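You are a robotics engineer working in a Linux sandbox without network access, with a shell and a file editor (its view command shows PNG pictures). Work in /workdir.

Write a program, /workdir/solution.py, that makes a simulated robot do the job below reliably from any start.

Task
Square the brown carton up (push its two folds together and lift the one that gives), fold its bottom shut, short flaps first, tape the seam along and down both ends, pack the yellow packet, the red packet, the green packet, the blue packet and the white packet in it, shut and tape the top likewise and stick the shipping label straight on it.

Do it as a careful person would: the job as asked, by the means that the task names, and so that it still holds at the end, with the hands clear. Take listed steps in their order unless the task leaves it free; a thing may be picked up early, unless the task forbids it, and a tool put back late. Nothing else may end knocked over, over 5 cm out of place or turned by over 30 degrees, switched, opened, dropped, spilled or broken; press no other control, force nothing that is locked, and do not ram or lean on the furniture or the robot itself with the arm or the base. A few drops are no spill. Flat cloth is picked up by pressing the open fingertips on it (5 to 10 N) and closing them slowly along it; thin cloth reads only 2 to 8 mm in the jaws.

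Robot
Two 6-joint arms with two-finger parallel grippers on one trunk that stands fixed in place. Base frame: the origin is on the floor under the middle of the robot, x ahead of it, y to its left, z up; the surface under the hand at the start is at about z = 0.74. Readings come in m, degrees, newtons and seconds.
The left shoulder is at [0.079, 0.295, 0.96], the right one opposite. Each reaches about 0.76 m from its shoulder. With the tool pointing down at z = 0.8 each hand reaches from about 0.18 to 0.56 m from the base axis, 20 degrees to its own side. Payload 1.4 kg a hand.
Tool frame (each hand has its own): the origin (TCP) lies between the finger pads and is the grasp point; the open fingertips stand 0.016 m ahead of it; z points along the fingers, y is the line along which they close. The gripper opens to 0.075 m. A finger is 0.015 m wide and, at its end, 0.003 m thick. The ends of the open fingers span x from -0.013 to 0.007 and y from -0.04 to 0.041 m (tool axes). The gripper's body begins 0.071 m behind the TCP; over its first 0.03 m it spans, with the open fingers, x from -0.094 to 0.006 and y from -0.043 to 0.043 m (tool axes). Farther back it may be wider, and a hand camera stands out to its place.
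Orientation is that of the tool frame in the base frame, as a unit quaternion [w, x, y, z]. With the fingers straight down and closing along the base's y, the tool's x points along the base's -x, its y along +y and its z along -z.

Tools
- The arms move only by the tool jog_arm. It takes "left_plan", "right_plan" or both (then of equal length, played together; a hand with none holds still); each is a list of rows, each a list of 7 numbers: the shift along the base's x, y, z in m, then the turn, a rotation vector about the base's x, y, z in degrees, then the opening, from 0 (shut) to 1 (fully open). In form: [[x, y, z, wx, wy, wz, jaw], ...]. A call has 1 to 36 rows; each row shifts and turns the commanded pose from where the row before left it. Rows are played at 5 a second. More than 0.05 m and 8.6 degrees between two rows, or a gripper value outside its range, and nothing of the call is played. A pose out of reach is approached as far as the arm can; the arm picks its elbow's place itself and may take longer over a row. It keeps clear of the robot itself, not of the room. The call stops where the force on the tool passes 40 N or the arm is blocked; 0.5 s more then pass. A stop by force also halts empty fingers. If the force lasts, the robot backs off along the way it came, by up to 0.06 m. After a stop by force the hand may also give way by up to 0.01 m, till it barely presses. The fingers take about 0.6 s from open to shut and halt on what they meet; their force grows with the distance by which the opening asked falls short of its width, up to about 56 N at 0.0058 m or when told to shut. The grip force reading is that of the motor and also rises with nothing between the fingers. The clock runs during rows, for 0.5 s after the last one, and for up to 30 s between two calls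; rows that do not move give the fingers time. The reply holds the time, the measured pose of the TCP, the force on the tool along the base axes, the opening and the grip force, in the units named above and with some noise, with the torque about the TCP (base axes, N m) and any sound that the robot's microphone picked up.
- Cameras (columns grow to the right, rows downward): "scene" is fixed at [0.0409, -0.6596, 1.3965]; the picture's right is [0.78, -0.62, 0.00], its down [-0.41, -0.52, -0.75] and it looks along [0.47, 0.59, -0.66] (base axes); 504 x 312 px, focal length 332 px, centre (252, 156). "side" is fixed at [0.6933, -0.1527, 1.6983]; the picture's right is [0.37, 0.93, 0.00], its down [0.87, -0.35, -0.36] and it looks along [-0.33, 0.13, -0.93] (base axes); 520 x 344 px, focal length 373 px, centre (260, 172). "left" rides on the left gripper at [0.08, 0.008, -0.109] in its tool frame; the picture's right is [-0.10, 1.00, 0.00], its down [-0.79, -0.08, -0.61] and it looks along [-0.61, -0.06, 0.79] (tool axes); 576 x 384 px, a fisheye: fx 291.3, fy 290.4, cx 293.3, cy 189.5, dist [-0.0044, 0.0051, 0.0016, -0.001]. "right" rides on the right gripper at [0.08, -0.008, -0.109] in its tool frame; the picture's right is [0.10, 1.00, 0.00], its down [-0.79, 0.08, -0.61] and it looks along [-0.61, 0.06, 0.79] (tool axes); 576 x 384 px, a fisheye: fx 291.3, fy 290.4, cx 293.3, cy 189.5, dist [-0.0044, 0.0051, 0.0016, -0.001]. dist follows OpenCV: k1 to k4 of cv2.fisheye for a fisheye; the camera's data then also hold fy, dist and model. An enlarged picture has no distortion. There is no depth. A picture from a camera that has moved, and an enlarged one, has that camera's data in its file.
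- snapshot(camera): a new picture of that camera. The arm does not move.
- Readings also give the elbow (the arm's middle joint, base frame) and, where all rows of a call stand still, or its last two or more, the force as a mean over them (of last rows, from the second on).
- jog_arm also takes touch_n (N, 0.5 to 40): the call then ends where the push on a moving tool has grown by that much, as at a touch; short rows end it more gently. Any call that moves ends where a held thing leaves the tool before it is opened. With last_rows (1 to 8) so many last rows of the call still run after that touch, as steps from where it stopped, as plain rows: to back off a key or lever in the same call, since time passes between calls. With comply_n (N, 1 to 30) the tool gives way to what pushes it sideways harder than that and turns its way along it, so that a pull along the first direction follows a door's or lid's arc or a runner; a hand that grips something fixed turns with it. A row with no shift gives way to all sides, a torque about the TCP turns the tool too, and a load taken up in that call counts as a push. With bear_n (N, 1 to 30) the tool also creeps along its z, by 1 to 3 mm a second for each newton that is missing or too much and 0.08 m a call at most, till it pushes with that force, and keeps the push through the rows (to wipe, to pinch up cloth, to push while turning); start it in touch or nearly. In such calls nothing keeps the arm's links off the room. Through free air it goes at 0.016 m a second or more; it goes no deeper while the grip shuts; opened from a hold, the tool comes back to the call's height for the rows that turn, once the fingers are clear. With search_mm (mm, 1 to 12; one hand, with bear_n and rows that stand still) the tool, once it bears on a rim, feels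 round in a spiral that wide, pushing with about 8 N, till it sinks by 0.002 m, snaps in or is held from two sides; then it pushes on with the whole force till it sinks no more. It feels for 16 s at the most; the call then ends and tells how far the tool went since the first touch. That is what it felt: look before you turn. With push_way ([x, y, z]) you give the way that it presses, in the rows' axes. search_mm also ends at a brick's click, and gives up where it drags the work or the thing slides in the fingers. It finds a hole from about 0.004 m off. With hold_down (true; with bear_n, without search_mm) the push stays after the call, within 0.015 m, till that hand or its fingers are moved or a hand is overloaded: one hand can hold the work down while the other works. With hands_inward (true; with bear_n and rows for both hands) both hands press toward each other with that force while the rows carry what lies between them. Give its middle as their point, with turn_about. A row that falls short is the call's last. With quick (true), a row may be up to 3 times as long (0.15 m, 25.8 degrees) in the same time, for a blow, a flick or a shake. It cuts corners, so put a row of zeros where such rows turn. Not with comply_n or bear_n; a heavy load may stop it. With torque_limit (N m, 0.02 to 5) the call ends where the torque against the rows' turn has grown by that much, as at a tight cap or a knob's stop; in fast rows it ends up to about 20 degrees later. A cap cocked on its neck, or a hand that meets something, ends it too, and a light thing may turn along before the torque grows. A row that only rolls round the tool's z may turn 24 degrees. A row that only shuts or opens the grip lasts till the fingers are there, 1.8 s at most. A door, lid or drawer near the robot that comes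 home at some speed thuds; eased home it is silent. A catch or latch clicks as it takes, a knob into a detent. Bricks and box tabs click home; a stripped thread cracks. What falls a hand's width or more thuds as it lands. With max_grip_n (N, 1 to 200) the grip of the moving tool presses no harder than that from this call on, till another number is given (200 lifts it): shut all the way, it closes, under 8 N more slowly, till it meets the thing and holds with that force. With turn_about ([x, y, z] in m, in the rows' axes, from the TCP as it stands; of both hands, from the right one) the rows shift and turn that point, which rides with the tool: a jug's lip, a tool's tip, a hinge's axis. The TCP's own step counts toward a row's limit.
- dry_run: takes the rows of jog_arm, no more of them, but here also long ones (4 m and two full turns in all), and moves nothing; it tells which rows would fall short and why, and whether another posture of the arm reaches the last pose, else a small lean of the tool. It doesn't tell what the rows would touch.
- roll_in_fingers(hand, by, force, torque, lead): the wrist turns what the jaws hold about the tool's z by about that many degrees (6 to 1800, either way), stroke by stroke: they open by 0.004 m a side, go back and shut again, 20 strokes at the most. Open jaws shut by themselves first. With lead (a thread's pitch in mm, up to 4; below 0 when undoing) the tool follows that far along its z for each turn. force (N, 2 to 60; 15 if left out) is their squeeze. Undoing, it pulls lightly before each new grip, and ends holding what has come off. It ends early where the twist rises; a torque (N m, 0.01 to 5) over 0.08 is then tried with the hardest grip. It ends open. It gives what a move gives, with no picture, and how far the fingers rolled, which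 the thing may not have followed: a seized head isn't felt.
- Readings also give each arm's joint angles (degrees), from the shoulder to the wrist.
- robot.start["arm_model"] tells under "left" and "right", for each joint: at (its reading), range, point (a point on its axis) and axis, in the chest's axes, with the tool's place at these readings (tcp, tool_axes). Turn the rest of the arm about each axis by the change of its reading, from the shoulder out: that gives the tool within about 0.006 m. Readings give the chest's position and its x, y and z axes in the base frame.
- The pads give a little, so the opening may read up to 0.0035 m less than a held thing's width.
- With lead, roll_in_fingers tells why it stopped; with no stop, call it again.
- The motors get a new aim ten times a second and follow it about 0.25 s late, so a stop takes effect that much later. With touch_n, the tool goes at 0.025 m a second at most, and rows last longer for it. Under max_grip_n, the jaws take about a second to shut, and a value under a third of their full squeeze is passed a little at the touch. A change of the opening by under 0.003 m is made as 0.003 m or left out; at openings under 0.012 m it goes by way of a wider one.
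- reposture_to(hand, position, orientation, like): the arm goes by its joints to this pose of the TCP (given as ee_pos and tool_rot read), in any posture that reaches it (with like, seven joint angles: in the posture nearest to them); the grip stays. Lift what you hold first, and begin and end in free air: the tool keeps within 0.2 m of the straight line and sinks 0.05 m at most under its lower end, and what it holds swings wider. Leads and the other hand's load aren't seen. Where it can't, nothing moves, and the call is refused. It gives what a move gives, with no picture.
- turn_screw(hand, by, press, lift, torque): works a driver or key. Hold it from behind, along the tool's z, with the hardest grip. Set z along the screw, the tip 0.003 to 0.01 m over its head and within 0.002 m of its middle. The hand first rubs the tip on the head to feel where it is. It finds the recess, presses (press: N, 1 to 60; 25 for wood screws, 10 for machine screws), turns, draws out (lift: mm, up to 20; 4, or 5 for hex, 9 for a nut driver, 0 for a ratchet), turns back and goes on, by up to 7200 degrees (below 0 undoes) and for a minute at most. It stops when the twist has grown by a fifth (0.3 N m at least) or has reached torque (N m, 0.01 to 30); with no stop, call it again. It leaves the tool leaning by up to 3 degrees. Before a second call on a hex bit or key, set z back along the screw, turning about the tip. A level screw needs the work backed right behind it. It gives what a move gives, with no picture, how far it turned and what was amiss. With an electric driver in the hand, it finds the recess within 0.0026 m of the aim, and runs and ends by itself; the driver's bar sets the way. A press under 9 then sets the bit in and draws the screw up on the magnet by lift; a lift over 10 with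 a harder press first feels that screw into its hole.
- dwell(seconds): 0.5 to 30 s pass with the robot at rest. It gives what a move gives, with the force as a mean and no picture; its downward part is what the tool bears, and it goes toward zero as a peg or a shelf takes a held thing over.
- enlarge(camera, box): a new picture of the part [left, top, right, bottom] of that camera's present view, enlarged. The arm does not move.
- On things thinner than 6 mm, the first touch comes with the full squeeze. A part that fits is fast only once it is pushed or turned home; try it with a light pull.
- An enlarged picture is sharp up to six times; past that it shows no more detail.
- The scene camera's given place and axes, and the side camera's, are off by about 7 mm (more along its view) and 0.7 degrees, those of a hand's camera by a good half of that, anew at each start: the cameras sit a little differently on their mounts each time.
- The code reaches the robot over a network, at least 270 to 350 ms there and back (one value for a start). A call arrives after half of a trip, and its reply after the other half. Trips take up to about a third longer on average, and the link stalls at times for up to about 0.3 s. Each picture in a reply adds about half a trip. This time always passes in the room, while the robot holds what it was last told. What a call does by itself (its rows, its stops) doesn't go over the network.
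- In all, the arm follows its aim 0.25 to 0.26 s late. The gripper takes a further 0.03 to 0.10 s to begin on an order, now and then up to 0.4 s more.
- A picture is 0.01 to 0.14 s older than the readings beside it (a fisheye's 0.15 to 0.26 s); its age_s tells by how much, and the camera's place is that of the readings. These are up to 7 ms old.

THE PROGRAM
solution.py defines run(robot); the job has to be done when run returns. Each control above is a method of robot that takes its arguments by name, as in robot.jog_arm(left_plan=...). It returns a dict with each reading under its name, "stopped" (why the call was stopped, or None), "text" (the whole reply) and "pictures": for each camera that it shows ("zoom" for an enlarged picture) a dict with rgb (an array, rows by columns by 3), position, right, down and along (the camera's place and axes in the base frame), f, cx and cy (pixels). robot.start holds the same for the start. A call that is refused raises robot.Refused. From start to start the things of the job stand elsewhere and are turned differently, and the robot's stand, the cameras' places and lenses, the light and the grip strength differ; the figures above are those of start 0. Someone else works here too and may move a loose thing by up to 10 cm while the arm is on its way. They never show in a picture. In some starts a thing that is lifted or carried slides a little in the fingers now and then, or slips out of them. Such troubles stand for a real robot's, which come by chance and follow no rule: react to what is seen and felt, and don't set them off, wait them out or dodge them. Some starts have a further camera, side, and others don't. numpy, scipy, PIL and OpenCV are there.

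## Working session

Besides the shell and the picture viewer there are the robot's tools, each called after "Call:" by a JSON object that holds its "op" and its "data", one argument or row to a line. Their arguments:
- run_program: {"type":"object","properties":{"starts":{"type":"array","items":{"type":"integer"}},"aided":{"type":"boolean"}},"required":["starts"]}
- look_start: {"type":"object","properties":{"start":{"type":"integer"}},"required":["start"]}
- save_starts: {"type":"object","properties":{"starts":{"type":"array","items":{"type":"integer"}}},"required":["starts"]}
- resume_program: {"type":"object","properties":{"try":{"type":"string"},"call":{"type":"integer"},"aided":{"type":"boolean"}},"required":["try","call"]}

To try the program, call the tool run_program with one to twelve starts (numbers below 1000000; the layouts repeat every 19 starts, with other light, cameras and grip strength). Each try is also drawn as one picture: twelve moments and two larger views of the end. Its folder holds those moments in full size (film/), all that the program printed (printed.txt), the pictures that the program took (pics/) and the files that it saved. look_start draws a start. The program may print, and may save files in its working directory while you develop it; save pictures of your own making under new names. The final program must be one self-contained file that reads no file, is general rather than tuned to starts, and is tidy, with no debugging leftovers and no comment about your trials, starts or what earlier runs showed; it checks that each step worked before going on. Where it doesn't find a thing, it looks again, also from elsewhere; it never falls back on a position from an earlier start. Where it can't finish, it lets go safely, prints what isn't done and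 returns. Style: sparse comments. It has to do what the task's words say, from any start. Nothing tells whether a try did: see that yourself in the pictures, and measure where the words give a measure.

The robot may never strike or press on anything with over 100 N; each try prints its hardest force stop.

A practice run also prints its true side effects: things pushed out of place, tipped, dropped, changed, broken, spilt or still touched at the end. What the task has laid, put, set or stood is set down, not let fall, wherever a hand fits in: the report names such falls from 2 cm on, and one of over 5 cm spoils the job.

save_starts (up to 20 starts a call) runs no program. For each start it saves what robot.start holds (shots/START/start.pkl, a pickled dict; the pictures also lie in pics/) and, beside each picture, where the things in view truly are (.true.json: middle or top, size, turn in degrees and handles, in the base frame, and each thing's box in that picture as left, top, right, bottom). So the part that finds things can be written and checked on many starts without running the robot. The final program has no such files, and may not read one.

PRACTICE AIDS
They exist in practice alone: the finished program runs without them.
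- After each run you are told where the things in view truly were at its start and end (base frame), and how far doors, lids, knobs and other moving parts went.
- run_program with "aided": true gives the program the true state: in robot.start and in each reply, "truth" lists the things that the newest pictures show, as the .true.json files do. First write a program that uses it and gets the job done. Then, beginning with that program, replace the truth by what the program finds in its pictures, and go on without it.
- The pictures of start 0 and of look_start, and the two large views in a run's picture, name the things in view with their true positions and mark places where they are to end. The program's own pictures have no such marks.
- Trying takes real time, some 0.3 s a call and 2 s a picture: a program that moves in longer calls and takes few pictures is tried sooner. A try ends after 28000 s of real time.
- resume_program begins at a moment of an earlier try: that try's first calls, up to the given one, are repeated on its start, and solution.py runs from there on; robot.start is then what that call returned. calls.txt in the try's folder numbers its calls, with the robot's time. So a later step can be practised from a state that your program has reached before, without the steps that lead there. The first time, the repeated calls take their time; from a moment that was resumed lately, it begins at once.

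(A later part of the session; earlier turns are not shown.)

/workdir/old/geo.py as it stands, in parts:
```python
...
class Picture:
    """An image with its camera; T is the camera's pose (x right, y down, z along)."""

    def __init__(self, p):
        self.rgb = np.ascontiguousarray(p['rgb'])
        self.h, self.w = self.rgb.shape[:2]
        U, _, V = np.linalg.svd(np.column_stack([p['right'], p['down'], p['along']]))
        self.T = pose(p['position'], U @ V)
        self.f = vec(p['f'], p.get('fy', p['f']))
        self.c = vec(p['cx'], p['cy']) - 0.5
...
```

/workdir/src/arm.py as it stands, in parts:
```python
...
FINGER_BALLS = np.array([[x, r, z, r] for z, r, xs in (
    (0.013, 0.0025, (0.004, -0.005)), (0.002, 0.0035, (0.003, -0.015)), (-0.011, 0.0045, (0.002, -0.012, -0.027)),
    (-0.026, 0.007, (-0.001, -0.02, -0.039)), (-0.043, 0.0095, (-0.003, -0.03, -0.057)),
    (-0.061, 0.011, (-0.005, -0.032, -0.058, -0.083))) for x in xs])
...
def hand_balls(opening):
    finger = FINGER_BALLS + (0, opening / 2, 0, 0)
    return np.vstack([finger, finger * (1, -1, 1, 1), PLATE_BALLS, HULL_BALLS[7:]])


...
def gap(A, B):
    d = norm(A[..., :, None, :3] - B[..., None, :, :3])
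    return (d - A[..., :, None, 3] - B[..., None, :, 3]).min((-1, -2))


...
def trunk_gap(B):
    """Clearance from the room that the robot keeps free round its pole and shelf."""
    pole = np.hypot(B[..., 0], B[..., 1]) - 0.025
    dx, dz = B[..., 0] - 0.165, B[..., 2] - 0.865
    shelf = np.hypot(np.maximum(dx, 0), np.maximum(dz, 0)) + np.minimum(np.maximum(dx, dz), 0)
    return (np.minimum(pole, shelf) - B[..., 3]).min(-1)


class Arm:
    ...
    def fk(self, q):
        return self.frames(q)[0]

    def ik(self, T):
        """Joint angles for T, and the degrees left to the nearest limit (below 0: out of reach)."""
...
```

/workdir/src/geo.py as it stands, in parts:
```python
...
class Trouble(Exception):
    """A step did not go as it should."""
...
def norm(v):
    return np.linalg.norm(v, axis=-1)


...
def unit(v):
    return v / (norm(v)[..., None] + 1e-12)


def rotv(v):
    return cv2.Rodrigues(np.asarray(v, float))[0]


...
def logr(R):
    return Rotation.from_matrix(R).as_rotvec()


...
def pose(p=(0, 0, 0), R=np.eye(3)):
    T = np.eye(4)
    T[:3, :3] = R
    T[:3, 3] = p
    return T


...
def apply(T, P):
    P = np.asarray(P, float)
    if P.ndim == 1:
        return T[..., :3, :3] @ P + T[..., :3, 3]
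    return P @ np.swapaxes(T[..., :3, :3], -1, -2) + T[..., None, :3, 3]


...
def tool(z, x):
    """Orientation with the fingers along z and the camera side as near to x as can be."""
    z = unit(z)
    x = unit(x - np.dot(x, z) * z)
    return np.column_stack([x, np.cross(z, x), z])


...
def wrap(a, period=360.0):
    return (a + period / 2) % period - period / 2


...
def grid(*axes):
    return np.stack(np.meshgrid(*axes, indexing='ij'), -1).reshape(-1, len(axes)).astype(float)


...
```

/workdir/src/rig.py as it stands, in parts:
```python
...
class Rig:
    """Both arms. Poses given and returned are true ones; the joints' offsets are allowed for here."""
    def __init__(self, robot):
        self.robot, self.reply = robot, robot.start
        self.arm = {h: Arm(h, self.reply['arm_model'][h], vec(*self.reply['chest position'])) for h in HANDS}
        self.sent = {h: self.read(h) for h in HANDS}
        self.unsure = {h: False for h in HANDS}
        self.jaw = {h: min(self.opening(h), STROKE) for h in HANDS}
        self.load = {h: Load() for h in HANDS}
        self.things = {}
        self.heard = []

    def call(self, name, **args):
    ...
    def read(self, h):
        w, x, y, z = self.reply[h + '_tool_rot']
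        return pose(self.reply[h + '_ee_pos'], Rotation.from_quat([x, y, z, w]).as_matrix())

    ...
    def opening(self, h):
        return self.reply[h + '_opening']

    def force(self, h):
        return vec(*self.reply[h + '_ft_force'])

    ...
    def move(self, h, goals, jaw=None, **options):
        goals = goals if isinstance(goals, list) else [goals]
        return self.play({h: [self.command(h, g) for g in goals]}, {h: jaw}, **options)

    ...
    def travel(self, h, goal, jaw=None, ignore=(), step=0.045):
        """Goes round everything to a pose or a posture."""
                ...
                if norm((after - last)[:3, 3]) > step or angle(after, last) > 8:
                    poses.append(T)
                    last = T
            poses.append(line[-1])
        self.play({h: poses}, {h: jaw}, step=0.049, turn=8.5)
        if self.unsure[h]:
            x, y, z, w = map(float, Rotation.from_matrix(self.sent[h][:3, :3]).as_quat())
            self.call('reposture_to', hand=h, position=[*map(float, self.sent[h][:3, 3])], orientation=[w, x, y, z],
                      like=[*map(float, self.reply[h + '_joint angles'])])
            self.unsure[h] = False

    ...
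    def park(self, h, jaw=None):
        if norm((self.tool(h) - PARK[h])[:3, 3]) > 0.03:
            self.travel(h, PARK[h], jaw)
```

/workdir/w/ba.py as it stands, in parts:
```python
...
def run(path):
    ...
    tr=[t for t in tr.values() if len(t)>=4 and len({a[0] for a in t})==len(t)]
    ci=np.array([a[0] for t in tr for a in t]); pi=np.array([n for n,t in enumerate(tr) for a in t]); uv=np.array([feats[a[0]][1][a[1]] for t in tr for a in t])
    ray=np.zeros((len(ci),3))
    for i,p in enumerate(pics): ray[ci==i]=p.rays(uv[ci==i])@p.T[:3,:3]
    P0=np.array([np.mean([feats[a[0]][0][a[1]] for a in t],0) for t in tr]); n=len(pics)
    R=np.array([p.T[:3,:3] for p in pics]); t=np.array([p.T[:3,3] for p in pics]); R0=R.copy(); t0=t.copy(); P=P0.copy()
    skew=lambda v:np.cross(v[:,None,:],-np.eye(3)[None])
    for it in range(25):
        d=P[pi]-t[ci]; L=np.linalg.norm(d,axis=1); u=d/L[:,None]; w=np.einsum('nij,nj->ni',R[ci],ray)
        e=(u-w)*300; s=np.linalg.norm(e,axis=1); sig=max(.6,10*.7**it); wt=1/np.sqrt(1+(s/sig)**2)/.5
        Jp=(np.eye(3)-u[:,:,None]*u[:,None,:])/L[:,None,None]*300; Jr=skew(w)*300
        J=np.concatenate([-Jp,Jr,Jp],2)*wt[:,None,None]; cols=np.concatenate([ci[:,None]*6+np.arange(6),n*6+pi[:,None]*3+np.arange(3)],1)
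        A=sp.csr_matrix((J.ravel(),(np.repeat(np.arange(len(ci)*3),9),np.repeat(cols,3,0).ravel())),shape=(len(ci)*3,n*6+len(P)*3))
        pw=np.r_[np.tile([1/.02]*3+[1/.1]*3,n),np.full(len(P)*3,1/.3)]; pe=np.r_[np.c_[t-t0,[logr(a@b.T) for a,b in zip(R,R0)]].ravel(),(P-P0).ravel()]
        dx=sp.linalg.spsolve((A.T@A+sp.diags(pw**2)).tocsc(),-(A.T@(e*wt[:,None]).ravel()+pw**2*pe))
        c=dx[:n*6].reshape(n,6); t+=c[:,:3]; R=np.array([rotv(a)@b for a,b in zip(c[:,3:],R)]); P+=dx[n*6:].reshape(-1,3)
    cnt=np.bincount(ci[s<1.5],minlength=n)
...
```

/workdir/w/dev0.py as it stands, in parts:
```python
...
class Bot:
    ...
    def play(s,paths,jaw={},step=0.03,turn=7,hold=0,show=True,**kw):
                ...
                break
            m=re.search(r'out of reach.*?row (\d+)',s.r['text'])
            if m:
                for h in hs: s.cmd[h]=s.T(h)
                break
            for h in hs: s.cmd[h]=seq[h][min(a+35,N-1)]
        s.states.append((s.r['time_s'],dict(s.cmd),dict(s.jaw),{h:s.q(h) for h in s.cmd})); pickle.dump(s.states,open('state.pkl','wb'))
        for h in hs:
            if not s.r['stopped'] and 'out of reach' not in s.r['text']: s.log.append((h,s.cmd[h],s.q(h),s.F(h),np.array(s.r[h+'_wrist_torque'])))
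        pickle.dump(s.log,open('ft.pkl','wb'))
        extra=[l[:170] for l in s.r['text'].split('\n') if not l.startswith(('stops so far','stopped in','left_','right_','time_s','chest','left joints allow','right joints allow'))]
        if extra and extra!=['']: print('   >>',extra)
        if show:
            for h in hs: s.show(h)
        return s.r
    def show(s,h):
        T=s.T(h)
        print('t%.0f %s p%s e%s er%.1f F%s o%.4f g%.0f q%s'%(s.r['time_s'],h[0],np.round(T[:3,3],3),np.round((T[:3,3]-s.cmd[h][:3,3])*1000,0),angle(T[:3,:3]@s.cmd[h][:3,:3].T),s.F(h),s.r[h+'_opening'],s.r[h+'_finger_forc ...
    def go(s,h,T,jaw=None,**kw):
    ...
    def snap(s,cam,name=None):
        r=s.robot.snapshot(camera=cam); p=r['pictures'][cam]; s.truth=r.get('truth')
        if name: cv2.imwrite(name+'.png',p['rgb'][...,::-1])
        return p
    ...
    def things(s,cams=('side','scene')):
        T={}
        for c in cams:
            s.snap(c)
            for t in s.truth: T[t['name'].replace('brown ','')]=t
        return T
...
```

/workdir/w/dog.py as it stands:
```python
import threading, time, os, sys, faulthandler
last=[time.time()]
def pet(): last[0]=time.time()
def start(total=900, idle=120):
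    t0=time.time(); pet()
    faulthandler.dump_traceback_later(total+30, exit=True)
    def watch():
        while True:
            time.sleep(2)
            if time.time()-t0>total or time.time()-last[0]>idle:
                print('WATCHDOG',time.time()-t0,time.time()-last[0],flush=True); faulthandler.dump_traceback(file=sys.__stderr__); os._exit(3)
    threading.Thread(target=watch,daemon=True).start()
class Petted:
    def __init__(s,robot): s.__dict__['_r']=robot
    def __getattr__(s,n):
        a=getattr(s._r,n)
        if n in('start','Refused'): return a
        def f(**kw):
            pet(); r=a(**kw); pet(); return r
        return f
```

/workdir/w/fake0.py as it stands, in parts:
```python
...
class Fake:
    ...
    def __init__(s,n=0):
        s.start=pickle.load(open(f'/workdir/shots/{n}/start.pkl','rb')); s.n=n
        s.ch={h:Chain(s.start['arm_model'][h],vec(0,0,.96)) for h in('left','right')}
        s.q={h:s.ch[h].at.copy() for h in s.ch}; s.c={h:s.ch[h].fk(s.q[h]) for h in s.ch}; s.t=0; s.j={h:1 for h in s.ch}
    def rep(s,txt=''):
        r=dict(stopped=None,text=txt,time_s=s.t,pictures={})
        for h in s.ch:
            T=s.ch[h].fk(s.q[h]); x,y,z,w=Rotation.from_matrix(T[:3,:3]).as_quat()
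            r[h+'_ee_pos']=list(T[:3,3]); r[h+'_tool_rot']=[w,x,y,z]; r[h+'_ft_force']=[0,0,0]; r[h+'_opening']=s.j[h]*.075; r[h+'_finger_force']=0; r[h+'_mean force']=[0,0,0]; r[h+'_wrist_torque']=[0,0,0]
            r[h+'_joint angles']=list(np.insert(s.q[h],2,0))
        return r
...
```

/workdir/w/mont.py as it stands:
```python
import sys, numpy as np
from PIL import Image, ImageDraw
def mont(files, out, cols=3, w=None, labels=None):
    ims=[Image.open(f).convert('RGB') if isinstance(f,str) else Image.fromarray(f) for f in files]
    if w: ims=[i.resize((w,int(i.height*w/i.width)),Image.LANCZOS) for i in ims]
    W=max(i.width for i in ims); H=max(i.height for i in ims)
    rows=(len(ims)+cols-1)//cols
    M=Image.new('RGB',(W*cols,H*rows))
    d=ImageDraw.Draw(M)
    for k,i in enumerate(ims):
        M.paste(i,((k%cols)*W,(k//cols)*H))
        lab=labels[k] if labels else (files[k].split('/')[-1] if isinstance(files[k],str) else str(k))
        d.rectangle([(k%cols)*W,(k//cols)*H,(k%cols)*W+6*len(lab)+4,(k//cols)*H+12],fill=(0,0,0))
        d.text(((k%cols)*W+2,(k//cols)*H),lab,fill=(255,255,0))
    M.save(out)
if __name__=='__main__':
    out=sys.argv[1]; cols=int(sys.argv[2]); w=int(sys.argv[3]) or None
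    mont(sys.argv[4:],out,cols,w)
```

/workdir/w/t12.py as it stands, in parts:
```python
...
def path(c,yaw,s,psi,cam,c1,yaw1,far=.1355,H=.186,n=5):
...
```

```bash
cd /workdir; cat > src/eyes.py <<'E'
from rig import *

# ---------------------------------------------------------------- cameras

STAND_BALLS = np.array([[0, 0, z, 0.035] for z in np.arange(0.85, 1.6, 0.04)]
                       + [[0.06, y, z, 0.055] for y in (-0.3, 0.3) for z in (0.88, 0.92, 0.96)])
LOOKING_POSTURES = np.array([
    [-21, -33, 160, 18, 48, 64], [-17, 35, 89, 73, 41, 109], [40, 54, 42, 63, 86, 72], [66, -21, 159, 12, 152, -72],
    [68, 0, 145, -15, 139, -103], [56, 27, 93, 73, 121, -103], [24, 30, 66, 78, 69, -104],
    [-18, -28, 110, 69, 74, -91], [-25, 5, 85, 72, 90, 0]], float)


class Picture:
    """An image with its camera; T is the camera's pose (x right, y down, z along)."""

    def __init__(self, name, data):
        self.name, self.rgb = name, np.ascontiguousarray(data['rgb'])
        self.h, self.w = self.rgb.shape[:2]
        U, _, V = np.linalg.svd(np.column_stack([data['right'], data['down'], data['along']]))
        self.given = self.T = pose(data['position'], U @ V)
        self.f = vec(data['f'], data.get('fy', data['f']))
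        self.c = vec(data['cx'], data['cy']) - 0.5
        self.k = np.array(data['dist']) if data.get('model') == 'fisheye' else None
        self.hidden = None

    def bend(self, th):
        t2 = th * th
        return th * (1 + t2 * (self.k[0] + t2 * (self.k[1] + t2 * (self.k[2] + t2 * self.k[3]))))

    def project(self, P):
        C = (P - self.T[:3, 3]) @ self.T[:3, :3]
        if self.k is None:
            return C[..., :2] / np.maximum(C[..., 2:], 1e-3) * self.f + self.c
        r = np.hypot(C[..., 0], C[..., 1]) + 1e-12
        th = np.minimum(np.arctan2(r, C[..., 2]), 1.9)
        return C[..., :2] * (self.bend(th) / r)[..., None] * self.f + self.c

    def bearings(self, uv):
        m = (uv - self.c) / self.f
        if self.k is None:
            return unit(np.concatenate([m, np.ones_like(m[..., :1])], -1))
        r = norm(m) + 1e-12
        th = r.copy()
        for _ in range(4):
            th += r - self.bend(th)
        return np.concatenate([m * (np.sin(th) / r)[..., None], np.cos(th)[..., None]], -1)

    def inside(self, uv, border=0):
        return ((uv >= border) & (uv <= (self.w - 1 - border, self.h - 1 - border))).all(-1)

    def sample(self, image, uv):
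        return image[np.clip(np.rint(uv[..., 1]), 0, self.h - 1).astype(int),
                     np.clip(np.rint(uv[..., 0]), 0, self.w - 1).astype(int)]

    def shows(self, P):
        uv = self.project(P)
        return self.inside(uv, 2) & ~self.sample(self.hidden, uv)

    def hide(self, groups):
        """Marks the pixels behind the convex hull of each group of spheres."""
        mask = np.zeros((self.h, self.w), np.uint8)
        turns = np.linspace(0, 2 * np.pi, 12, endpoint=False)[:, None]
        for balls in groups:
            ray = balls[:, :3] - self.T[:3, 3]
            seen = ray @ self.T[:3, 2] > np.maximum(0.025, balls[:, 3])
            if seen.any():
                a = unit(np.cross(ray[seen], self.T[:3, 0]))[:, None]
                b = np.cross(unit(ray[seen])[:, None], a)
                rim = balls[seen, None, :3] + (a * np.cos(turns) + b * np.sin(turns)) * balls[seen, None, 3:]
                uv = np.clip(self.project(rim).reshape(-1, 2), -5000, 5000)
                cv2.fillConvexPoly(mask, cv2.convexHull(uv.astype(np.int32)), 1)
        if self.k is not None:
            cv2.circle(mask, tuple(int(c) for c in self.c), int(self.f[0] * 1.08) + 100, 1, 200)
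        self.hidden = mask > 0


class Eyes:
    """Takes pictures and gives them the places at which their cameras truly are."""

    def __init__(self, rig):
        self.rig = rig
        self.fixed = {name: Picture(name, p) for name, p in rig.reply['pictures'].items() if name not in HANDS}
        self.mount = {h: inv(rig.read(h)) @ Picture(h, rig.reply['pictures'][h]).T for h in HANDS}
        self.error = {name: np.zeros(6) for name in (*HANDS, *self.fixed)}

    def correction(self, name, error):
        at = (self.mount[name] if name in HANDS else self.fixed[name].given)[:3, 3]
        R = rotv(error[3:])
        return pose(at + error[:3] - R @ at, R)

    def camera(self, h):
        """The hand camera's pose in the tool frame."""
        return self.correction(h, self.error[h]) @ self.mount[h]

    def take(self, name, box=None):
        rig = self.rig
        if box is None:
            picture = Picture(name, rig.call('snapshot', camera=name)['pictures'][name])
        else:
            picture = Picture(name, rig.call('enlarge', camera=name, box=[int(b) for b in box])['pictures']['zoom'])
        picture.state = {h: (rig.read(h), rig.opening(h), rig.load[h].balls) for h in HANDS}
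        self.locate(picture)
        return picture

    def zoom(self, name, point, radius):
        whole = self.fixed[name]
        whole.T = self.correction(name, self.error[name]) @ whole.given
        uv, r = whole.project(point), radius / norm(point - whole.T[:3, 3]) * whole.f[0]
        half = np.minimum(vec(r * whole.w / whole.h, r), vec(whole.w, whole.h) / 2)
        if not whole.inside(uv, -r / 2):
            return None
        uv = np.clip(uv, half, (whole.w, whole.h) - half)
        return self.take(name, (*(uv - half), *(uv + half)))

    def locate(self, picture):
        picture.T = self.correction(picture.name, self.error[picture.name]) @ picture.given
        groups = [STAND_BALLS[:-6], STAND_BALLS[-6:-3], STAND_BALLS[-3:]]
        for h, (read, opening, load) in picture.state.items():
            arm = self.rig.arm[h]
            q = arm.ik(read)[0] + arm.offset
            if picture.name == h:
                picture.T = arm.fk(q) @ self.correction(h, self.error[h]) @ inv(read) @ picture.given
            pad = (0, 0, 0, 0.003 if picture.name == h else 0.007)
            B = arm.balls(q, np.vstack([hand_balls(opening), load])) + pad
            B[:15, 3] += 0.012
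            n = len(FINGER_BALLS)
            hand = B[15 + 2 * n:]
            groups += [B[k:k + 2] for k in range(14)] + [B[15:15 + n], B[15 + n:15 + 2 * n], hand[:10], hand[9:11]]
            groups += [hand[k:k + 1] for k in range(14, len(hand))] + ([] if picture.name == h else [hand[10:14]])
        picture.hide(groups)

    def calibrate(self):
        """Finds the joints' offsets and the cameras' errors from views of the table; returns the views."""
        rig, pictures = self.rig, []
        for h in HANDS:
            rig.park(OTHER[h])
            for q in LOOKING_POSTURES:
                rig.travel(h, q)
                pictures.append(self.take(h))
            rig.park(h)
        for name, point in itertools.product(self.fixed, (vec(0.45, 0.12, TABLE), vec(0.5, -0.3, TABLE))):
            pictures += filter(None, [self.zoom(name, point, 0.24)])
        self.adjust(pictures, *tracks(pictures))
        return pictures

    def adjust(self, pictures, view, point, bearing, points):
        """Bundle adjustment over the offsets and camera errors."""
        arms, names = self.rig.arm, list(self.error)
        spread = np.concatenate([vec(2, 0.7, 0.7, 3, 2, 3)] * 2
                                + [vec(.004, .004, .006, .008, .008, .008)] * 2 + [vec(*[0.01] * 3, *[0.014] * 3)] * len(self.fixed))
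        reads = [arms[p.name].ik(p.state[p.name][0])[0] if p.name in HANDS else None for p in pictures]

        def cameras(x):
            x = (x * spread).reshape(-1, 6)
            out = []
            for p, q in zip(pictures, reads):
                M = self.correction(p.name, x[2 + names.index(p.name)])
                if q is not None:
                    M = arms[p.name].fk(q + x[HANDS.index(p.name)]) @ M @ inv(p.state[p.name][0])
                out.append(M @ p.given)
            return np.array(out)

        x, start = np.zeros(len(spread)), points.copy()
        for turn in range(24):
            T = cameras(x)
            if turn % 6 == 0:
                moved = [cameras(x + 0.01 * e) for e in np.eye(len(x))]
                slope = np.stack([np.c_[(M - T)[:, :3, 3], logr(M[:, :3, :3] @ T[:, :3, :3].transpose(0, 2, 1))]
                                  for M in moved], -1) / 0.01
            d = points[point] - T[view, :3, 3]
            u, ray = unit(d), np.einsum('nij,nj->ni', T[view, :3, :3], bearing)
            miss = (u - ray) * 300
            weight = 0.7 / np.sqrt(1 + (norm(miss) / max(0.7, 20 * 0.7 ** turn)) ** 2)[:, None]
            Jp = (np.eye(3) - u[:, :, None] * u[:, None]) * (300 * weight / norm(d)[:, None])[..., None]
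            Jr = np.cross(ray[:, None], -np.eye(3)) * 300 * weight[..., None]
            Jx, e = np.concatenate([-Jp, Jr], 2) @ slope[view], miss * weight
            V = np.tile(np.eye(3) * 10, (len(points), 1, 1))
            W, g = np.zeros((len(points), 3, len(x))), (points - start) * 10
            np.add.at(V, point, Jp.transpose(0, 2, 1) @ Jp)
            np.add.at(W, point, Jp.transpose(0, 2, 1) @ Jx)
            np.add.at(g, point, np.einsum('nij,ni->nj', Jp, e))
            V, J = np.linalg.inv(V), Jx.reshape(-1, len(x))
            VW = V @ W
            H = J.T @ J - W.reshape(-1, len(x)).T @ VW.reshape(-1, len(x)) + 25 * np.eye(len(x))
            dx = -np.linalg.solve(H, J.T @ e.ravel() - np.einsum('nik,ni->k', VW, g) + 25 * x)
            x += dx
            points -= np.einsum('nij,nj->ni', V, g) + VW @ dx
        good = norm(miss) < 1.5
        if min(sum(np.sum(good & (view == k)) > 12 for k, p in enumerate(pictures) if p.name == h) for h in HANDS) < 5:
            raise Trouble('the cameras could not be calibrated')
        x = (x * spread).reshape(-1, 6)
        for k, h in enumerate(HANDS):
            arms[h].offset = x[k]
        self.error = dict(zip(names, x[2:]))
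        for p in pictures:
            self.locate(p)
        return points, good


def tracks(pictures):
    """Features seen in several pictures: picture, point and bearing of each sighting, and the points' rough places."""
    res, corner = 0.00125, vec(0.15, -0.62, TABLE + 0.025)
    plane = corner + np.pad(grid(np.arange(560), np.arange(850)) * res, ((0, 0), (0, 1))).reshape(560, 850, 3)
    sift, found = cv2.SIFT_create(1500, contrastThreshold=0.015), []
    for p in pictures:
        uv = cv2.resize(p.project(plane[2::5, 2::5]).astype(np.float32), (850, 560))
        flat = cv2.remap(cv2.cvtColor(p.rgb, cv2.COLOR_RGB2GRAY), uv, None, cv2.INTER_CUBIC)
        usable = cv2.erode(cv2.remap(np.uint8(~p.hidden), uv, None, cv2.INTER_NEAREST), np.ones((11, 11)), borderValue=0)
        keys, looks = sift.detectAndCompute(flat, usable)
        at = corner + np.array([[k.pt[1] * res, k.pt[0] * res, 0] for k in keys]).reshape(-1, 3)
        found.append((at, unit((at - p.T[:3, 3]) @ p.T[:3, :3]), looks, np.array([k.angle for k in keys])))
    parent = {}

    def root(a):
        while parent.setdefault(a, a) != a:
            a = parent[a]
        return a

    for (i, A), (j, B) in itertools.combinations(enumerate(found), 2):
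        if min(len(A[0]), len(B[0])) < 10:
            continue
        a, b = np.array([(m.queryIdx, m.trainIdx) for m, n in cv2.BFMatcher().knnMatch(A[2], B[2], 2)
                         if m.distance < 0.72 * n.distance], int).reshape(-1, 2).T
        near = (norm(A[0][a] - B[0][b]) < 0.09) & (np.abs(wrap(A[3][a] - B[3][b])) < 25)
        a, b = a[near], b[near]
        if len(a) >= 10:
            fits = cv2.findEssentialMat(A[1][a, :2] / A[1][a, 2:], B[1][b, :2] / B[1][b, 2:], np.eye(3), cv2.RANSAC, 0.99, 0.004)[1]
            if fits is not None and fits.sum() >= 10:
                for m, n in zip(a[fits.ravel() > 0], b[fits.ravel() > 0]):
                    parent[root((i, m))] = root((j, n))
    groups = {}
    for sighting in list(parent):
        groups.setdefault(root(sighting), []).append(sighting)
    groups = [g for g in groups.values() if len(g) >= 3 and len({i for i, _ in g}) == len(g)]
    if len(groups) < 40:
        raise Trouble('too little is seen to calibrate the cameras')
    view, point, bearing = zip(*[(i, n, found[i][1][m]) for n, g in enumerate(groups) for i, m in g])
    places = [np.mean([found[i][0][m] for i, m in g], 0) for g in groups]
    return np.array(view), np.array(point), np.array(bearing), np.array(places)
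E
cat > w/dv.py <<'E'
import sys, pickle, time, json, os, glob
sys.path.insert(0,'/workdir/src'); sys.path.insert(0,'/workdir/w')
import numpy as np, cv2
cv2.setNumThreads(1)
np.set_printoptions(precision=4,suppress=True,linewidth=170)
import dog
from mont import mont
E
cat > w/fake.py <<'E'
from dv import *
from eyes import *
class Refused(Exception): pass
class Fake:
    Refused=Refused
    def __init__(s,n=0):
        s.start=pickle.load(open(f'/workdir/shots/{n}/start.pkl','rb')); s.n=n; r=Rig(s); s.arm=r.arm; s.c=dict(r.sent); s.t=0; s.j={h:1 for h in HANDS}; s.calls=0
        s.mount={h:inv(s.c[h])@Picture(h,s.start['pictures'][h]).T for h in HANDS}
    def rep(s,txt=''):
        r=dict(stopped=None,text=txt,time_s=s.t,pictures={}); s.calls+=1; s.t+=.4
        for h in HANDS:
            T=s.c[h]; x,y,z,w=Rotation.from_matrix(T[:3,:3]).as_quat()
            r[h+'_ee_pos']=list(T[:3,3]); r[h+'_tool_rot']=[w,x,y,z]; r[h+'_ft_force']=[0,0,0]; r[h+'_opening']=s.j[h]*.075; r[h+'_finger_force']=0; r[h+'_mean force']=[0,0,0]; r[h+'_wrist_torque']=[0,0,0]
            r[h+'_joint angles']=list(np.insert(s.arm[h].ik(T)[0],2,0))
        return r
    def jog_arm(s,left_plan=None,right_plan=None,**kw):
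        P={h:p for h,p in(('left',left_plan),('right',right_plan)) if p}
        for i in range(len(list(P.values())[0])):
            s.t+=.2; N=dict(s.c)
            for h,p in P.items():
                assert len(p)<=36
                r=np.array(p[i]); assert norm(r[:3])<=.05 and norm(r[3:6])<=8.6 and 0<=r[6]<=1,r
                N[h]=pose(s.c[h][:3,3]+r[:3],rotv(np.radians(r[3:6]))@s.c[h][:3,:3]); s.j[h]=r[6]
            Q={h:s.arm[h].ik(N[h]) for h in HANDS}
            for h in P:
                q,m=Q[h]
                if m<-1: return s.rep(f'{h} hand out of reach: row {i+1} q {q.round()}')
                if trunk_gap(s.arm[h].balls(q,hand_balls(s.j[h]*.075))[4:])<-.003: return s.rep(f'{h} hand out of reach: body, row {i+1} q {q.round()}')
            if gap(*[s.arm[h].balls(Q[h][0]) for h in HANDS])<.015: return s.rep(f'hand out of reach: other arm, row {i+1}')
            s.c=N
        s.t+=.5
        return s.rep()
    def dwell(s,seconds): s.t+=seconds; return s.rep()
    def pic(s,camera):
        p=dict(s.start['pictures'][camera])
        if camera in HANDS: T=s.c[camera]@s.mount[camera]; p.update(position=T[:3,3],right=T[:3,0],down=T[:3,1],along=T[:3,2])
        return p
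    def snapshot(s,camera): return dict(s.rep(),pictures={camera:s.pic(camera)})
    def enlarge(s,camera,box): return dict(s.rep(),pictures={'zoom':s.pic(camera)})
    def reposture_to(s,hand,position,orientation,like=None):
        w,x,y,z=orientation; s.c[hand]=pose(position,Rotation.from_quat([x,y,z,w]).as_matrix()); return s.rep()
E
cat > w/t23.py <<'E'
from fake import *
import eyes
for n in range(19):
    f=Fake(n); rig=Rig(f); E=Eyes(rig); t=time.time()
    rig.things['unknown']=[Box(pose((.65,0,TABLE)),(1,2,.2)),Box(pose((.8,0,.9)),(.44,2,.6))]
    eyes.tracks=lambda p:(); E.adjust=lambda *a:None
    try: P=E.calibrate()
    except Trouble as e: print(e)
    print(n,f.calls,round(f.t),round(time.time()-t,1),len(P))
E
cd w; python3 t23.py
```

```text
0 43 80 0.6 22
1 43 81 0.6 22
2 43 79 0.5 22
3 43 80 0.5 22
4 43 79 0.5 22
5 43 80 0.5 22
6 43 80 0.5 22
7 43 80 0.6 22
8 43 79 0.6 22
9 43 80 0.6 22
10 43 80 0.6 22
11 43 80 0.6 22
12 43 81 0.5 22
13 43 80 0.5 22
14 43 80 0.5 22
15 43 80 0.6 22
16 43 80 0.6 22
17 43 81 0.6 22
18 43 80 0.6 22
```

```bash
cd /workdir; cat > solution.py <<'E'
import sys; sys.path.insert(0,'/workdir/w')
from dv import *
import eyes
from eyes import *
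def run(robot):
    sys.stdout=open('log.txt','w',buffering=1); dog.start(900,300); robot=dog.Petted(robot)
    rig=Rig(robot); E=Eyes(rig)
    rig.things['unknown']=[Box(pose((.65,0,TABLE)),(1,2,.2)),Box(pose((.8,0,.9)),(.44,2,.6))]
    tr=eyes.tracks
    def save(P): pickle.dump((rig.arm,E.fixed,E.mount,P),open('cal.pkl','wb')); return tr(P)
    eyes.tracks=save; t=time.process_time()
    P=E.calibrate(); print('cpu',time.process_time()-t,'t',rig.reply['time_s'])
    for h in HANDS: print(h,rig.arm[h].offset.round(2))
    for k,e in E.error.items(): print(k,(e[:3]*1000).round(1),np.degrees(e[3:]).round(2))
    rig.reply.pop('pictures',None); rig.robot=None; pickle.dump((rig,E,P),open('state.pkl','wb')); rig.robot=robot
    # touch the table
    for h,p in(('right',vec(.3,-.33,TABLE+.007)),):
        rig.things={}; p[:2]=[t for t in robot.start['truth'] if t['name']=='brown carton'][0]['centre'][:2]
        for hh in HANDS:
            rig.travel(hh,tip(p+Z*.04,tool(-Z+.3*unit((p-rig.arm[hh].base)*[1,1,0]),-X)),0); rig.move(hh,tip(p+Z*.012,rig.tool(hh)[:3,:3]),hold=1); R=rig.tool(hh)[:3,:3]
            for z in(.006,.002,-.002,-.006):
                rig.move(hh,tip(p+Z*z,R),hold=3); print(hh,z,apply(rig.tool(hh),FINGERTIP).round(4),rig.reply[hh+'_mean force'])
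            rig.move(hh,tip(p+Z*.1,R)); rig.park(hh)
E
```

```text
(no output)
```

Call:
{"op": "run_program", "data": {
  "starts": [0,5,107],
  "aided": true
}}

```text
start 0: the program ran to its end; ended at 123 s after 59 calls; force stops 0; side effects: none; picture: runs/060_start0/film.png
truly, at the start (base frame, m): brown carton middle [0.377, -0.099, 0.742], turned -89.0 degrees; yellow packet middle [0.328, 0.108, 0.757], turned 93.0 degrees; brown carton inside top [0.332, -0.1, 0.828], turned -89.0 degrees; red packet middle [0.227, 0.166, 0.757], turned 83.0 degrees; green packet middle [0.424, 0.13, 0.757], turned -78.0 degrees; blue packet middle [0.408, 0.246, 0.757], turned 23.0 degrees; white packet middle [0.558, 0.033, 0.757], turned -92.0 degrees; shipping label middle [0.582, 0.194, 0.815], turned -97.0 degrees; brown carton left bottom flap middle [0.286, -0.066, 0.749], turned to 0.0 degrees (shut 90.0, open 0.0); brown carton front bottom flap middle [0.283, -0.101, 0.742], turned to 0.0 degrees (shut 90.0, open 0.0); brown carton left wall middle [0.376, -0.064, 0.749], turned to 2.0 degrees (shut 90.0, open 0.0); brown carton back bottom flap middle [0.286, -0.271, 0.752], turned to 0.0 degrees (shut 90.0, open 0.0); brown carton left top flap middle [0.466, -0.062, 0.749], turned to 0.0 degrees (shut 90.0, open 0.0); label feeder middle [0.608, 0.191, 0.777], turned -97.0 degrees; brown carton front top flap middle [0.471, -0.097, 0.742], turned to 0.0 degrees (shut 90.0, open 0.0); brown carton back wall middle [0.38, -0.269, 0.752], turned to 178.0 degrees (shut 90.0, open 0.0)
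truly, at the end (base frame, m): brown carton middle [0.377, -0.099, 0.742], turned -89.0 degrees; yellow packet middle [0.328, 0.108, 0.757], turned 93.0 degrees; brown carton inside top [0.332, -0.1, 0.828], turned -89.0 degrees; red packet middle [0.227, 0.166, 0.757], turned 83.0 degrees; green packet middle [0.424, 0.13, 0.757], turned -78.0 degrees; blue packet middle [0.408, 0.246, 0.757], turned 23.0 degrees; white packet middle [0.558, 0.033, 0.757], turned -92.0 degrees; shipping label middle [0.582, 0.194, 0.815], turned -97.0 degrees; red tape gun middle [0.34, -0.472, 0.769], turned 5.0 degrees; black pommel middle [0.443, 0.498, 0.754], turned 180.0 degrees; brown carton right bottom flap middle [0.291, -0.306, 0.745], turned to -0.0 degrees (shut 90.0, open 0.0); guide bush middle [0.443, 0.56, 0.749], turned -90.0 degrees; brown carton back bottom flap middle [0.287, -0.271, 0.752], turned to 0.0 degrees (shut 90.0, open 0.0); brown carton back wall middle [0.38, -0.269, 0.752], turned to 178.0 degrees (shut 90.0, open 0.0); plunger middle [0.443, 0.63, 0.786], turned -90.0 degrees; black pommel middle [0.523, 0.498, 0.754], turned 180.0 degrees
truly, parts that move: brown carton left bottom flap turns from 90 (shut) to 0 (open) degrees: 0 at the start, 0 to 0 on the way, 0 at the end; brown carton front bottom flap turns from 90 (shut) to 0 (open) degrees: 0 at the start, 0 to 0 on the way, 0 at the end; brown carton left wall turns from 90 (shut) to 0 (open) degrees: 2 at the start, 2 to 2 on the way, 2 at the end; brown carton back bottom flap turns from 90 (shut) to 0 (open) degrees: 0 at the start, 0 to 0 on the way, 0 at the end; brown carton left top flap turns from 90 (shut) to 0 (open) degrees: 0 at the start, 0 to 0 on the way, 0 at the end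; brown carton front top flap turns from 90 (shut) to 0 (open) degrees: 0 at the start, 0 to 0 on the way, 0 at the end; brown carton back wall turns from 90 (shut) to 0 (open) degrees: 178 at the start, 178 to 178 on the way, 178 at the end; brown carton back top flap turns from 90 (shut) to 0 (open) degrees: 0 at the start, 0 to 0 on the way, 0 at the end

start 5: the program ran to its end; ended at 124 s after 59 calls; force stops 0; side effects: none; picture: runs/060_start5/film.png
truly, at the start (base frame, m): brown carton middle [0.415, -0.193, 0.742], turned -93.0 degrees; yellow packet middle [0.315, 0.009, 0.757], turned 111.0 degrees; brown carton inside top [0.371, -0.191, 0.828], turned -93.0 degrees; red packet middle [0.354, 0.14, 0.757], turned 165.0 degrees; green packet middle [0.471, 0.009, 0.757], turned 63.0 degrees; blue packet middle [0.453, 0.129, 0.757], turned -85.0 degrees; white packet middle [0.639, -0.169, 0.757], turned -111.0 degrees; shipping label middle [0.706, 0.071, 0.815], turned -119.0 degrees; brown carton left bottom flap middle [0.327, -0.153, 0.749], turned to 0.0 degrees (shut 90.0, open 0.0); brown carton front bottom flap middle [0.321, -0.188, 0.742], turned to 0.0 degrees (shut 90.0, open 0.0); brown carton left wall middle [0.417, -0.158, 0.749], turned to 2.0 degrees (shut 90.0, open 0.0); brown carton back bottom flap middle [0.312, -0.357, 0.752], turned to 0.0 degrees (shut 90.0, open 0.0); brown carton left top flap middle [0.507, -0.163, 0.749], turned to 0.0 degrees (shut 90.0, open 0.0); brown carton back wall middle [0.405, -0.363, 0.752], turned to 178.0 degrees (shut 90.0, open 0.0); brown carton front top flap middle [0.509, -0.199, 0.742], turned to 0.0 degrees (shut 90.0, open 0.0); brown carton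 back top flap middle [0.499, -0.368, 0.752], turned to 0.0 degrees (shut 90.0, open 0.0)
truly, at the end (base frame, m): brown carton middle [0.415, -0.193, 0.742], turned -93.0 degrees; yellow packet middle [0.315, 0.009, 0.757], turned 111.0 degrees; brown carton inside top [0.371, -0.191, 0.828], turned -93.0 degrees; red packet middle [0.354, 0.14, 0.757], turned 165.0 degrees; green packet middle [0.471, 0.009, 0.757], turned 63.0 degrees; blue packet middle [0.453, 0.129, 0.757], turned -85.0 degrees; white packet middle [0.639, -0.169, 0.757], turned -111.0 degrees; shipping label middle [0.706, 0.071, 0.815], turned -119.0 degrees; brown carton back bottom flap middle [0.312, -0.357, 0.752], turned to 0.0 degrees (shut 90.0, open 0.0); brown carton back wall middle [0.406, -0.363, 0.752], turned to 178.0 degrees (shut 90.0, open 0.0); brown carton back top flap middle [0.499, -0.368, 0.752], turned to 0.0 degrees (shut 90.0, open 0.0); guide bush middle [0.543, 0.46, 0.749], turned -90.0 degrees; plunger middle [0.543, 0.53, 0.786], turned -90.0 degrees; black pommel middle [0.543, 0.398, 0.754], turned 180.0 degrees; red tape gun middle [0.527, -0.588, 0.769], turned 3.0 degrees; brown carton front bottom flap middle [0.322, -0.188, 0.742], turned to 0.0 degrees (shut 90.0, open 0.0)
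truly, parts that move: brown carton left bottom flap turns from 90 (shut) to 0 (open) degrees: 0 at the start, 0 to 0 on the way, 0 at the end; brown carton front bottom flap turns from 90 (shut) to 0 (open) degrees: 0 at the start, 0 to 0 on the way, 0 at the end; brown carton left wall turns from 90 (shut) to 0 (open) degrees: 2 at the start, 2 to 2 on the way, 2 at the end; brown carton back bottom flap turns from 90 (shut) to 0 (open) degrees: 0 at the start, 0 to 0 on the way, 0 at the end; brown carton left top flap turns from 90 (shut) to 0 (open) degrees: 0 at the start, 0 to 0 on the way, 0 at the end; brown carton back wall turns from 90 (shut) to 0 (open) degrees: 178 at the start, 178 to 178 on the way, 178 at the end; brown carton front top flap turns from 90 (shut) to 0 (open) degrees: 0 at the start, 0 to 0 on the way, 0 at the end; brown carton back top flap turns from 90 (shut) to 0 (open) degrees: 0 at the start, 0 to 0 on the way, 0 at the end

start 107: the program ran to its end; ended at 119 s after 59 calls; force stops 0; side effects: none; picture: runs/060_start107/film.png
truly, at the start (base frame, m): brown carton middle [0.331, -0.113, 0.742], turned -69.0 degrees; yellow packet middle [0.237, 0.094, 0.757], turned -118.0 degrees; brown carton inside top [0.289, -0.129, 0.828], turned -69.0 degrees; red packet middle [0.251, 0.258, 0.757], turned -127.0 degrees; green packet middle [0.382, 0.134, 0.757], turned -98.0 degrees; blue packet middle [0.445, 0.248, 0.757], turned -7.0 degrees; white packet middle [0.458, 0.118, 0.757], turned -93.0 degrees; shipping label middle [0.6, 0.171, 0.815], turned -116.0 degrees; brown carton left wall middle [0.318, -0.08, 0.749], turned to 2.0 degrees (shut 90.0, open 0.0); brown carton left bottom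 flap middle [0.234, -0.112, 0.749], turned to 0.0 degrees (shut 90.0, open 0.0); brown carton front bottom flap middle [0.243, -0.146, 0.742], turned to 0.0 degrees (shut 90.0, open 0.0); brown carton left top flap middle [0.402, -0.047, 0.749], turned to 0.0 degrees (shut 90.0, open 0.0); brown carton front top flap middle [0.418, -0.079, 0.742], turned to 0.0 degrees (shut 90.0, open 0.0); brown carton back wall middle [0.392, -0.271, 0.752], turned to 178.0 degrees (shut 90.0, open 0.0); brown carton back bottom flap middle [0.304, -0.305, 0.752], turned to 0.0 degrees (shut 90.0, open 0.0); brown carton back top flap middle [0.479, -0.237, 0.752], turned to 0.0 degrees (shut 90.0, open 0.0)
truly, at the end (base frame, m): yellow packet middle [0.237, 0.094, 0.757], turned -118.0 degrees; brown carton inside top [0.289, -0.129, 0.828], turned -69.0 degrees; red packet middle [0.251, 0.258, 0.757], turned -127.0 degrees; green packet middle [0.382, 0.134, 0.757], turned -98.0 degrees; blue packet middle [0.445, 0.248, 0.757], turned -7.0 degrees; white packet middle [0.458, 0.118, 0.757], turned -93.0 degrees; shipping label middle [0.6, 0.171, 0.815], turned -116.0 degrees; red tape gun middle [0.431, -0.491, 0.769], turned 5.0 degrees; brown carton back bottom flap middle [0.304, -0.305, 0.752], turned to 0.0 degrees (shut 90.0, open 0.0); black pommel middle [0.443, 0.498, 0.754], turned 180.0 degrees; guide bush middle [0.443, 0.56, 0.749], turned -90.0 degrees; brown carton back wall middle [0.392, -0.271, 0.752], turned to 178.0 degrees (shut 90.0, open 0.0); plunger middle [0.443, 0.63, 0.786], turned -90.0 degrees; black pommel middle [0.523, 0.498, 0.754], turned 180.0 degrees; guide bush middle [0.523, 0.56, 0.749], turned -90.0 degrees; plunger middle [0.523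, 0.63, 0.786], turned -90.0 degrees
truly, parts that move: brown carton left wall turns from 90 (shut) to 0 (open) degrees: 2 at the start, 2 to 2 on the way, 2 at the end; brown carton left bottom flap turns from 90 (shut) to 0 (open) degrees: 0 at the start, 0 to 0 on the way, 0 at the end; brown carton front bottom flap turns from 90 (shut) to 0 (open) degrees: 0 at the start, 0 to 0 on the way, 0 at the end; brown carton left top flap turns from 90 (shut) to 0 (open) degrees: 0 at the start, 0 to 0 on the way, 0 at the end; brown carton front top flap turns from 90 (shut) to 0 (open) degrees: 0 at the start, 0 to 0 on the way, 0 at the end; brown carton back wall turns from 90 (shut) to 0 (open) degrees: 178 at the start, 178 to 178 on the way, 178 at the end; brown carton back bottom flap turns from 90 (shut) to 0 (open) degrees: 0 at the start, 0 to 0 on the way, 0 at the end; brown carton back top flap turns from 90 (shut) to 0 (open) degrees: 0 at the start, 0 to 0 on the way, 0 at the end
```

```bash
cd /workdir; ls runs | tail -3; for d in $(ls -d runs/060*); do cat $d/log.txt; done
```

```text
060_start0
060_start107
060_start5
cpu 5.2557798810000005 t 80.6
left [-0.5   0.2  -0.04  1.17  0.04 -0.88]
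right [-0.06  0.21  0.    0.88 -0.89  2.6 ]
left [-1.2 -1.2 -2.3] [0.2  0.04 0.05]
right [ 2.7  0.9 -6.2] [-0.09  0.07  0.03]
scene [0. 0. 0.] [0. 0. 0.]
side [0.1 1.8 0.1] [ 0.18 -0.03  0.05]
left 0.006 [ 0.3748 -0.097   0.7544] [-6.15, 6.18, 5.79]
left 0.002 [ 0.3741 -0.0975  0.7533] [-6.98, 7.88, 10.46]
left -0.002 [ 0.3729 -0.0979  0.7526] [-5.18, 6.73, 15.02]
left -0.006 [ 0.3727 -0.0981  0.7515] [-5.5, 8.83, 20.08]
right 0.006 [ 0.3771 -0.0979  0.7546] [-5.06, -2.04, 2.23]
right 0.002 [ 0.3772 -0.0979  0.7518] [-0.53, -0.1, 5.11]
right -0.002 [ 0.3765 -0.0975  0.7504] [-2.14, -1.73, 14.17]
right -0.006 [ 0.3758 -0.0969  0.7495] [-3.05, -3.69, 23.01]
cpu 4.785747016999999 t 78.2
left [ 0.63  0.16 -0.19 -2.35 -0.11  0.22]
right [-0.42  0.17  0.09 -1.16 -0.63 -3.22]
left [ 3.   4.1 -5.3] [-0.18  0.06 -0.12]
right [ 0.5  3.6 -2. ] [-0.27 -0.12 -0.18]
scene [0. 0. 0.] [0. 0. 0.]
side [ 3.6 -0.3 -0.3] [-0.04 -0.41 -0.2 ]
left 0.006 [ 0.3281 -0.1128  0.7539] [-5.85, 7.09, 2.92]
left 0.002 [ 0.3277 -0.1128  0.753 ] [-4.82, 6.33, 7.68]
left -0.002 [ 0.3269 -0.1132  0.7522] [-1.57, 2.7, 12.77]
left -0.006 [ 0.3263 -0.1134  0.7513] [-1.26, 4.82, 18.39]
right 0.006 [ 0.3307 -0.1118  0.7535] [-1.92, -0.18, 3.14]
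right 0.002 [ 0.3309 -0.1115  0.7501] [-0.52, 0.58, 3.29]
right -0.002 [ 0.3304 -0.1116  0.7489] [-2.29, -1.87, 13.82]
right -0.006 [ 0.3294 -0.111   0.7475] [-3.15, -4.16, 26.85]
cpu 6.158482034 t 79.9
left [-0.18 -0.02  0.12  1.13  0.42 -1.09]
right [ 0.9   0.08 -0.12  0.07  0.9  -1.52]
left [ 2.4  0.5 -4. ] [0.16 0.08 0.02]
right [-1.3 -0.8 -2.5] [-0.1  -0.24 -0.01]
scene [-3.1  1.6 -0. ] [ 0.06  0.26 -0.16]
side [-0.8  0.1 -0.2] [-0.02  0.13  0.18]
left 0.006 [ 0.4157 -0.1957  0.7571] [-1.16, 1.29, 2.03]
left 0.002 [ 0.416  -0.1952  0.7555] [-6.79, 7.69, 5.97]
left -0.002 [ 0.4149 -0.196   0.7549] [0.48, -0.6, 9.81]
left -0.006 [ 0.4135 -0.1969  0.7537] [2.79, -1.63, 14.39]
right 0.006 [ 0.4138 -0.1937  0.7541] [-0.48, -0.14, 3.17]
right 0.002 [ 0.4133 -0.1933  0.7514] [-3.88, -1.05, 7.38]
right -0.002 [ 0.4132 -0.1934  0.7504] [-4.5, -1.85, 15.89]
right -0.006 [ 0.4126 -0.1932  0.7491] [-4.64, -2.24, 26.53]
```

```bash
cd /workdir/w; cat > t24.py <<'E'
from dv import *
from eyes import *
ims=[]
for n in (0,107,5):
    rig,E,P=pickle.load(open(f'../runs/060_start{n}/state.pkl','rb'))
    for p in [P[18],P[19],P[2],P[17]]:
        im=p.rgb.copy(); c,_=cv2.findContours(np.uint8(p.hidden),cv2.RETR_LIST,1); cv2.drawContours(im,c,-1,(0,255,0),1); ims.append(im); print(p.name,p.rgb.shape,p.f,end=' | ')
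mont(ims,'a.png',4,480)
E
python3 t24.py
```

```text
scene (312, 504, 3) [714.5 714.5] | scene (312, 504, 3) [571.2 571.2] | left (384, 576, 3) [291.3 290.4] | right (384, 576, 3) [291.3 290.4] | scene (312, 504, 3) [744.3 744.3] | scene (312, 504, 3) [583.1 583.1] | left (384, 576, 3) [291.3 290.4] | right (384, 576, 3) [291.3 290.4] | scene (312, 504, 3) [658.6 658.6] | scene (312, 504, 3) [835.8 835.8] | left (384, 576, 3) [291.3 290.4] | right (384, 576, 3) [291.3 290.4] | 
```

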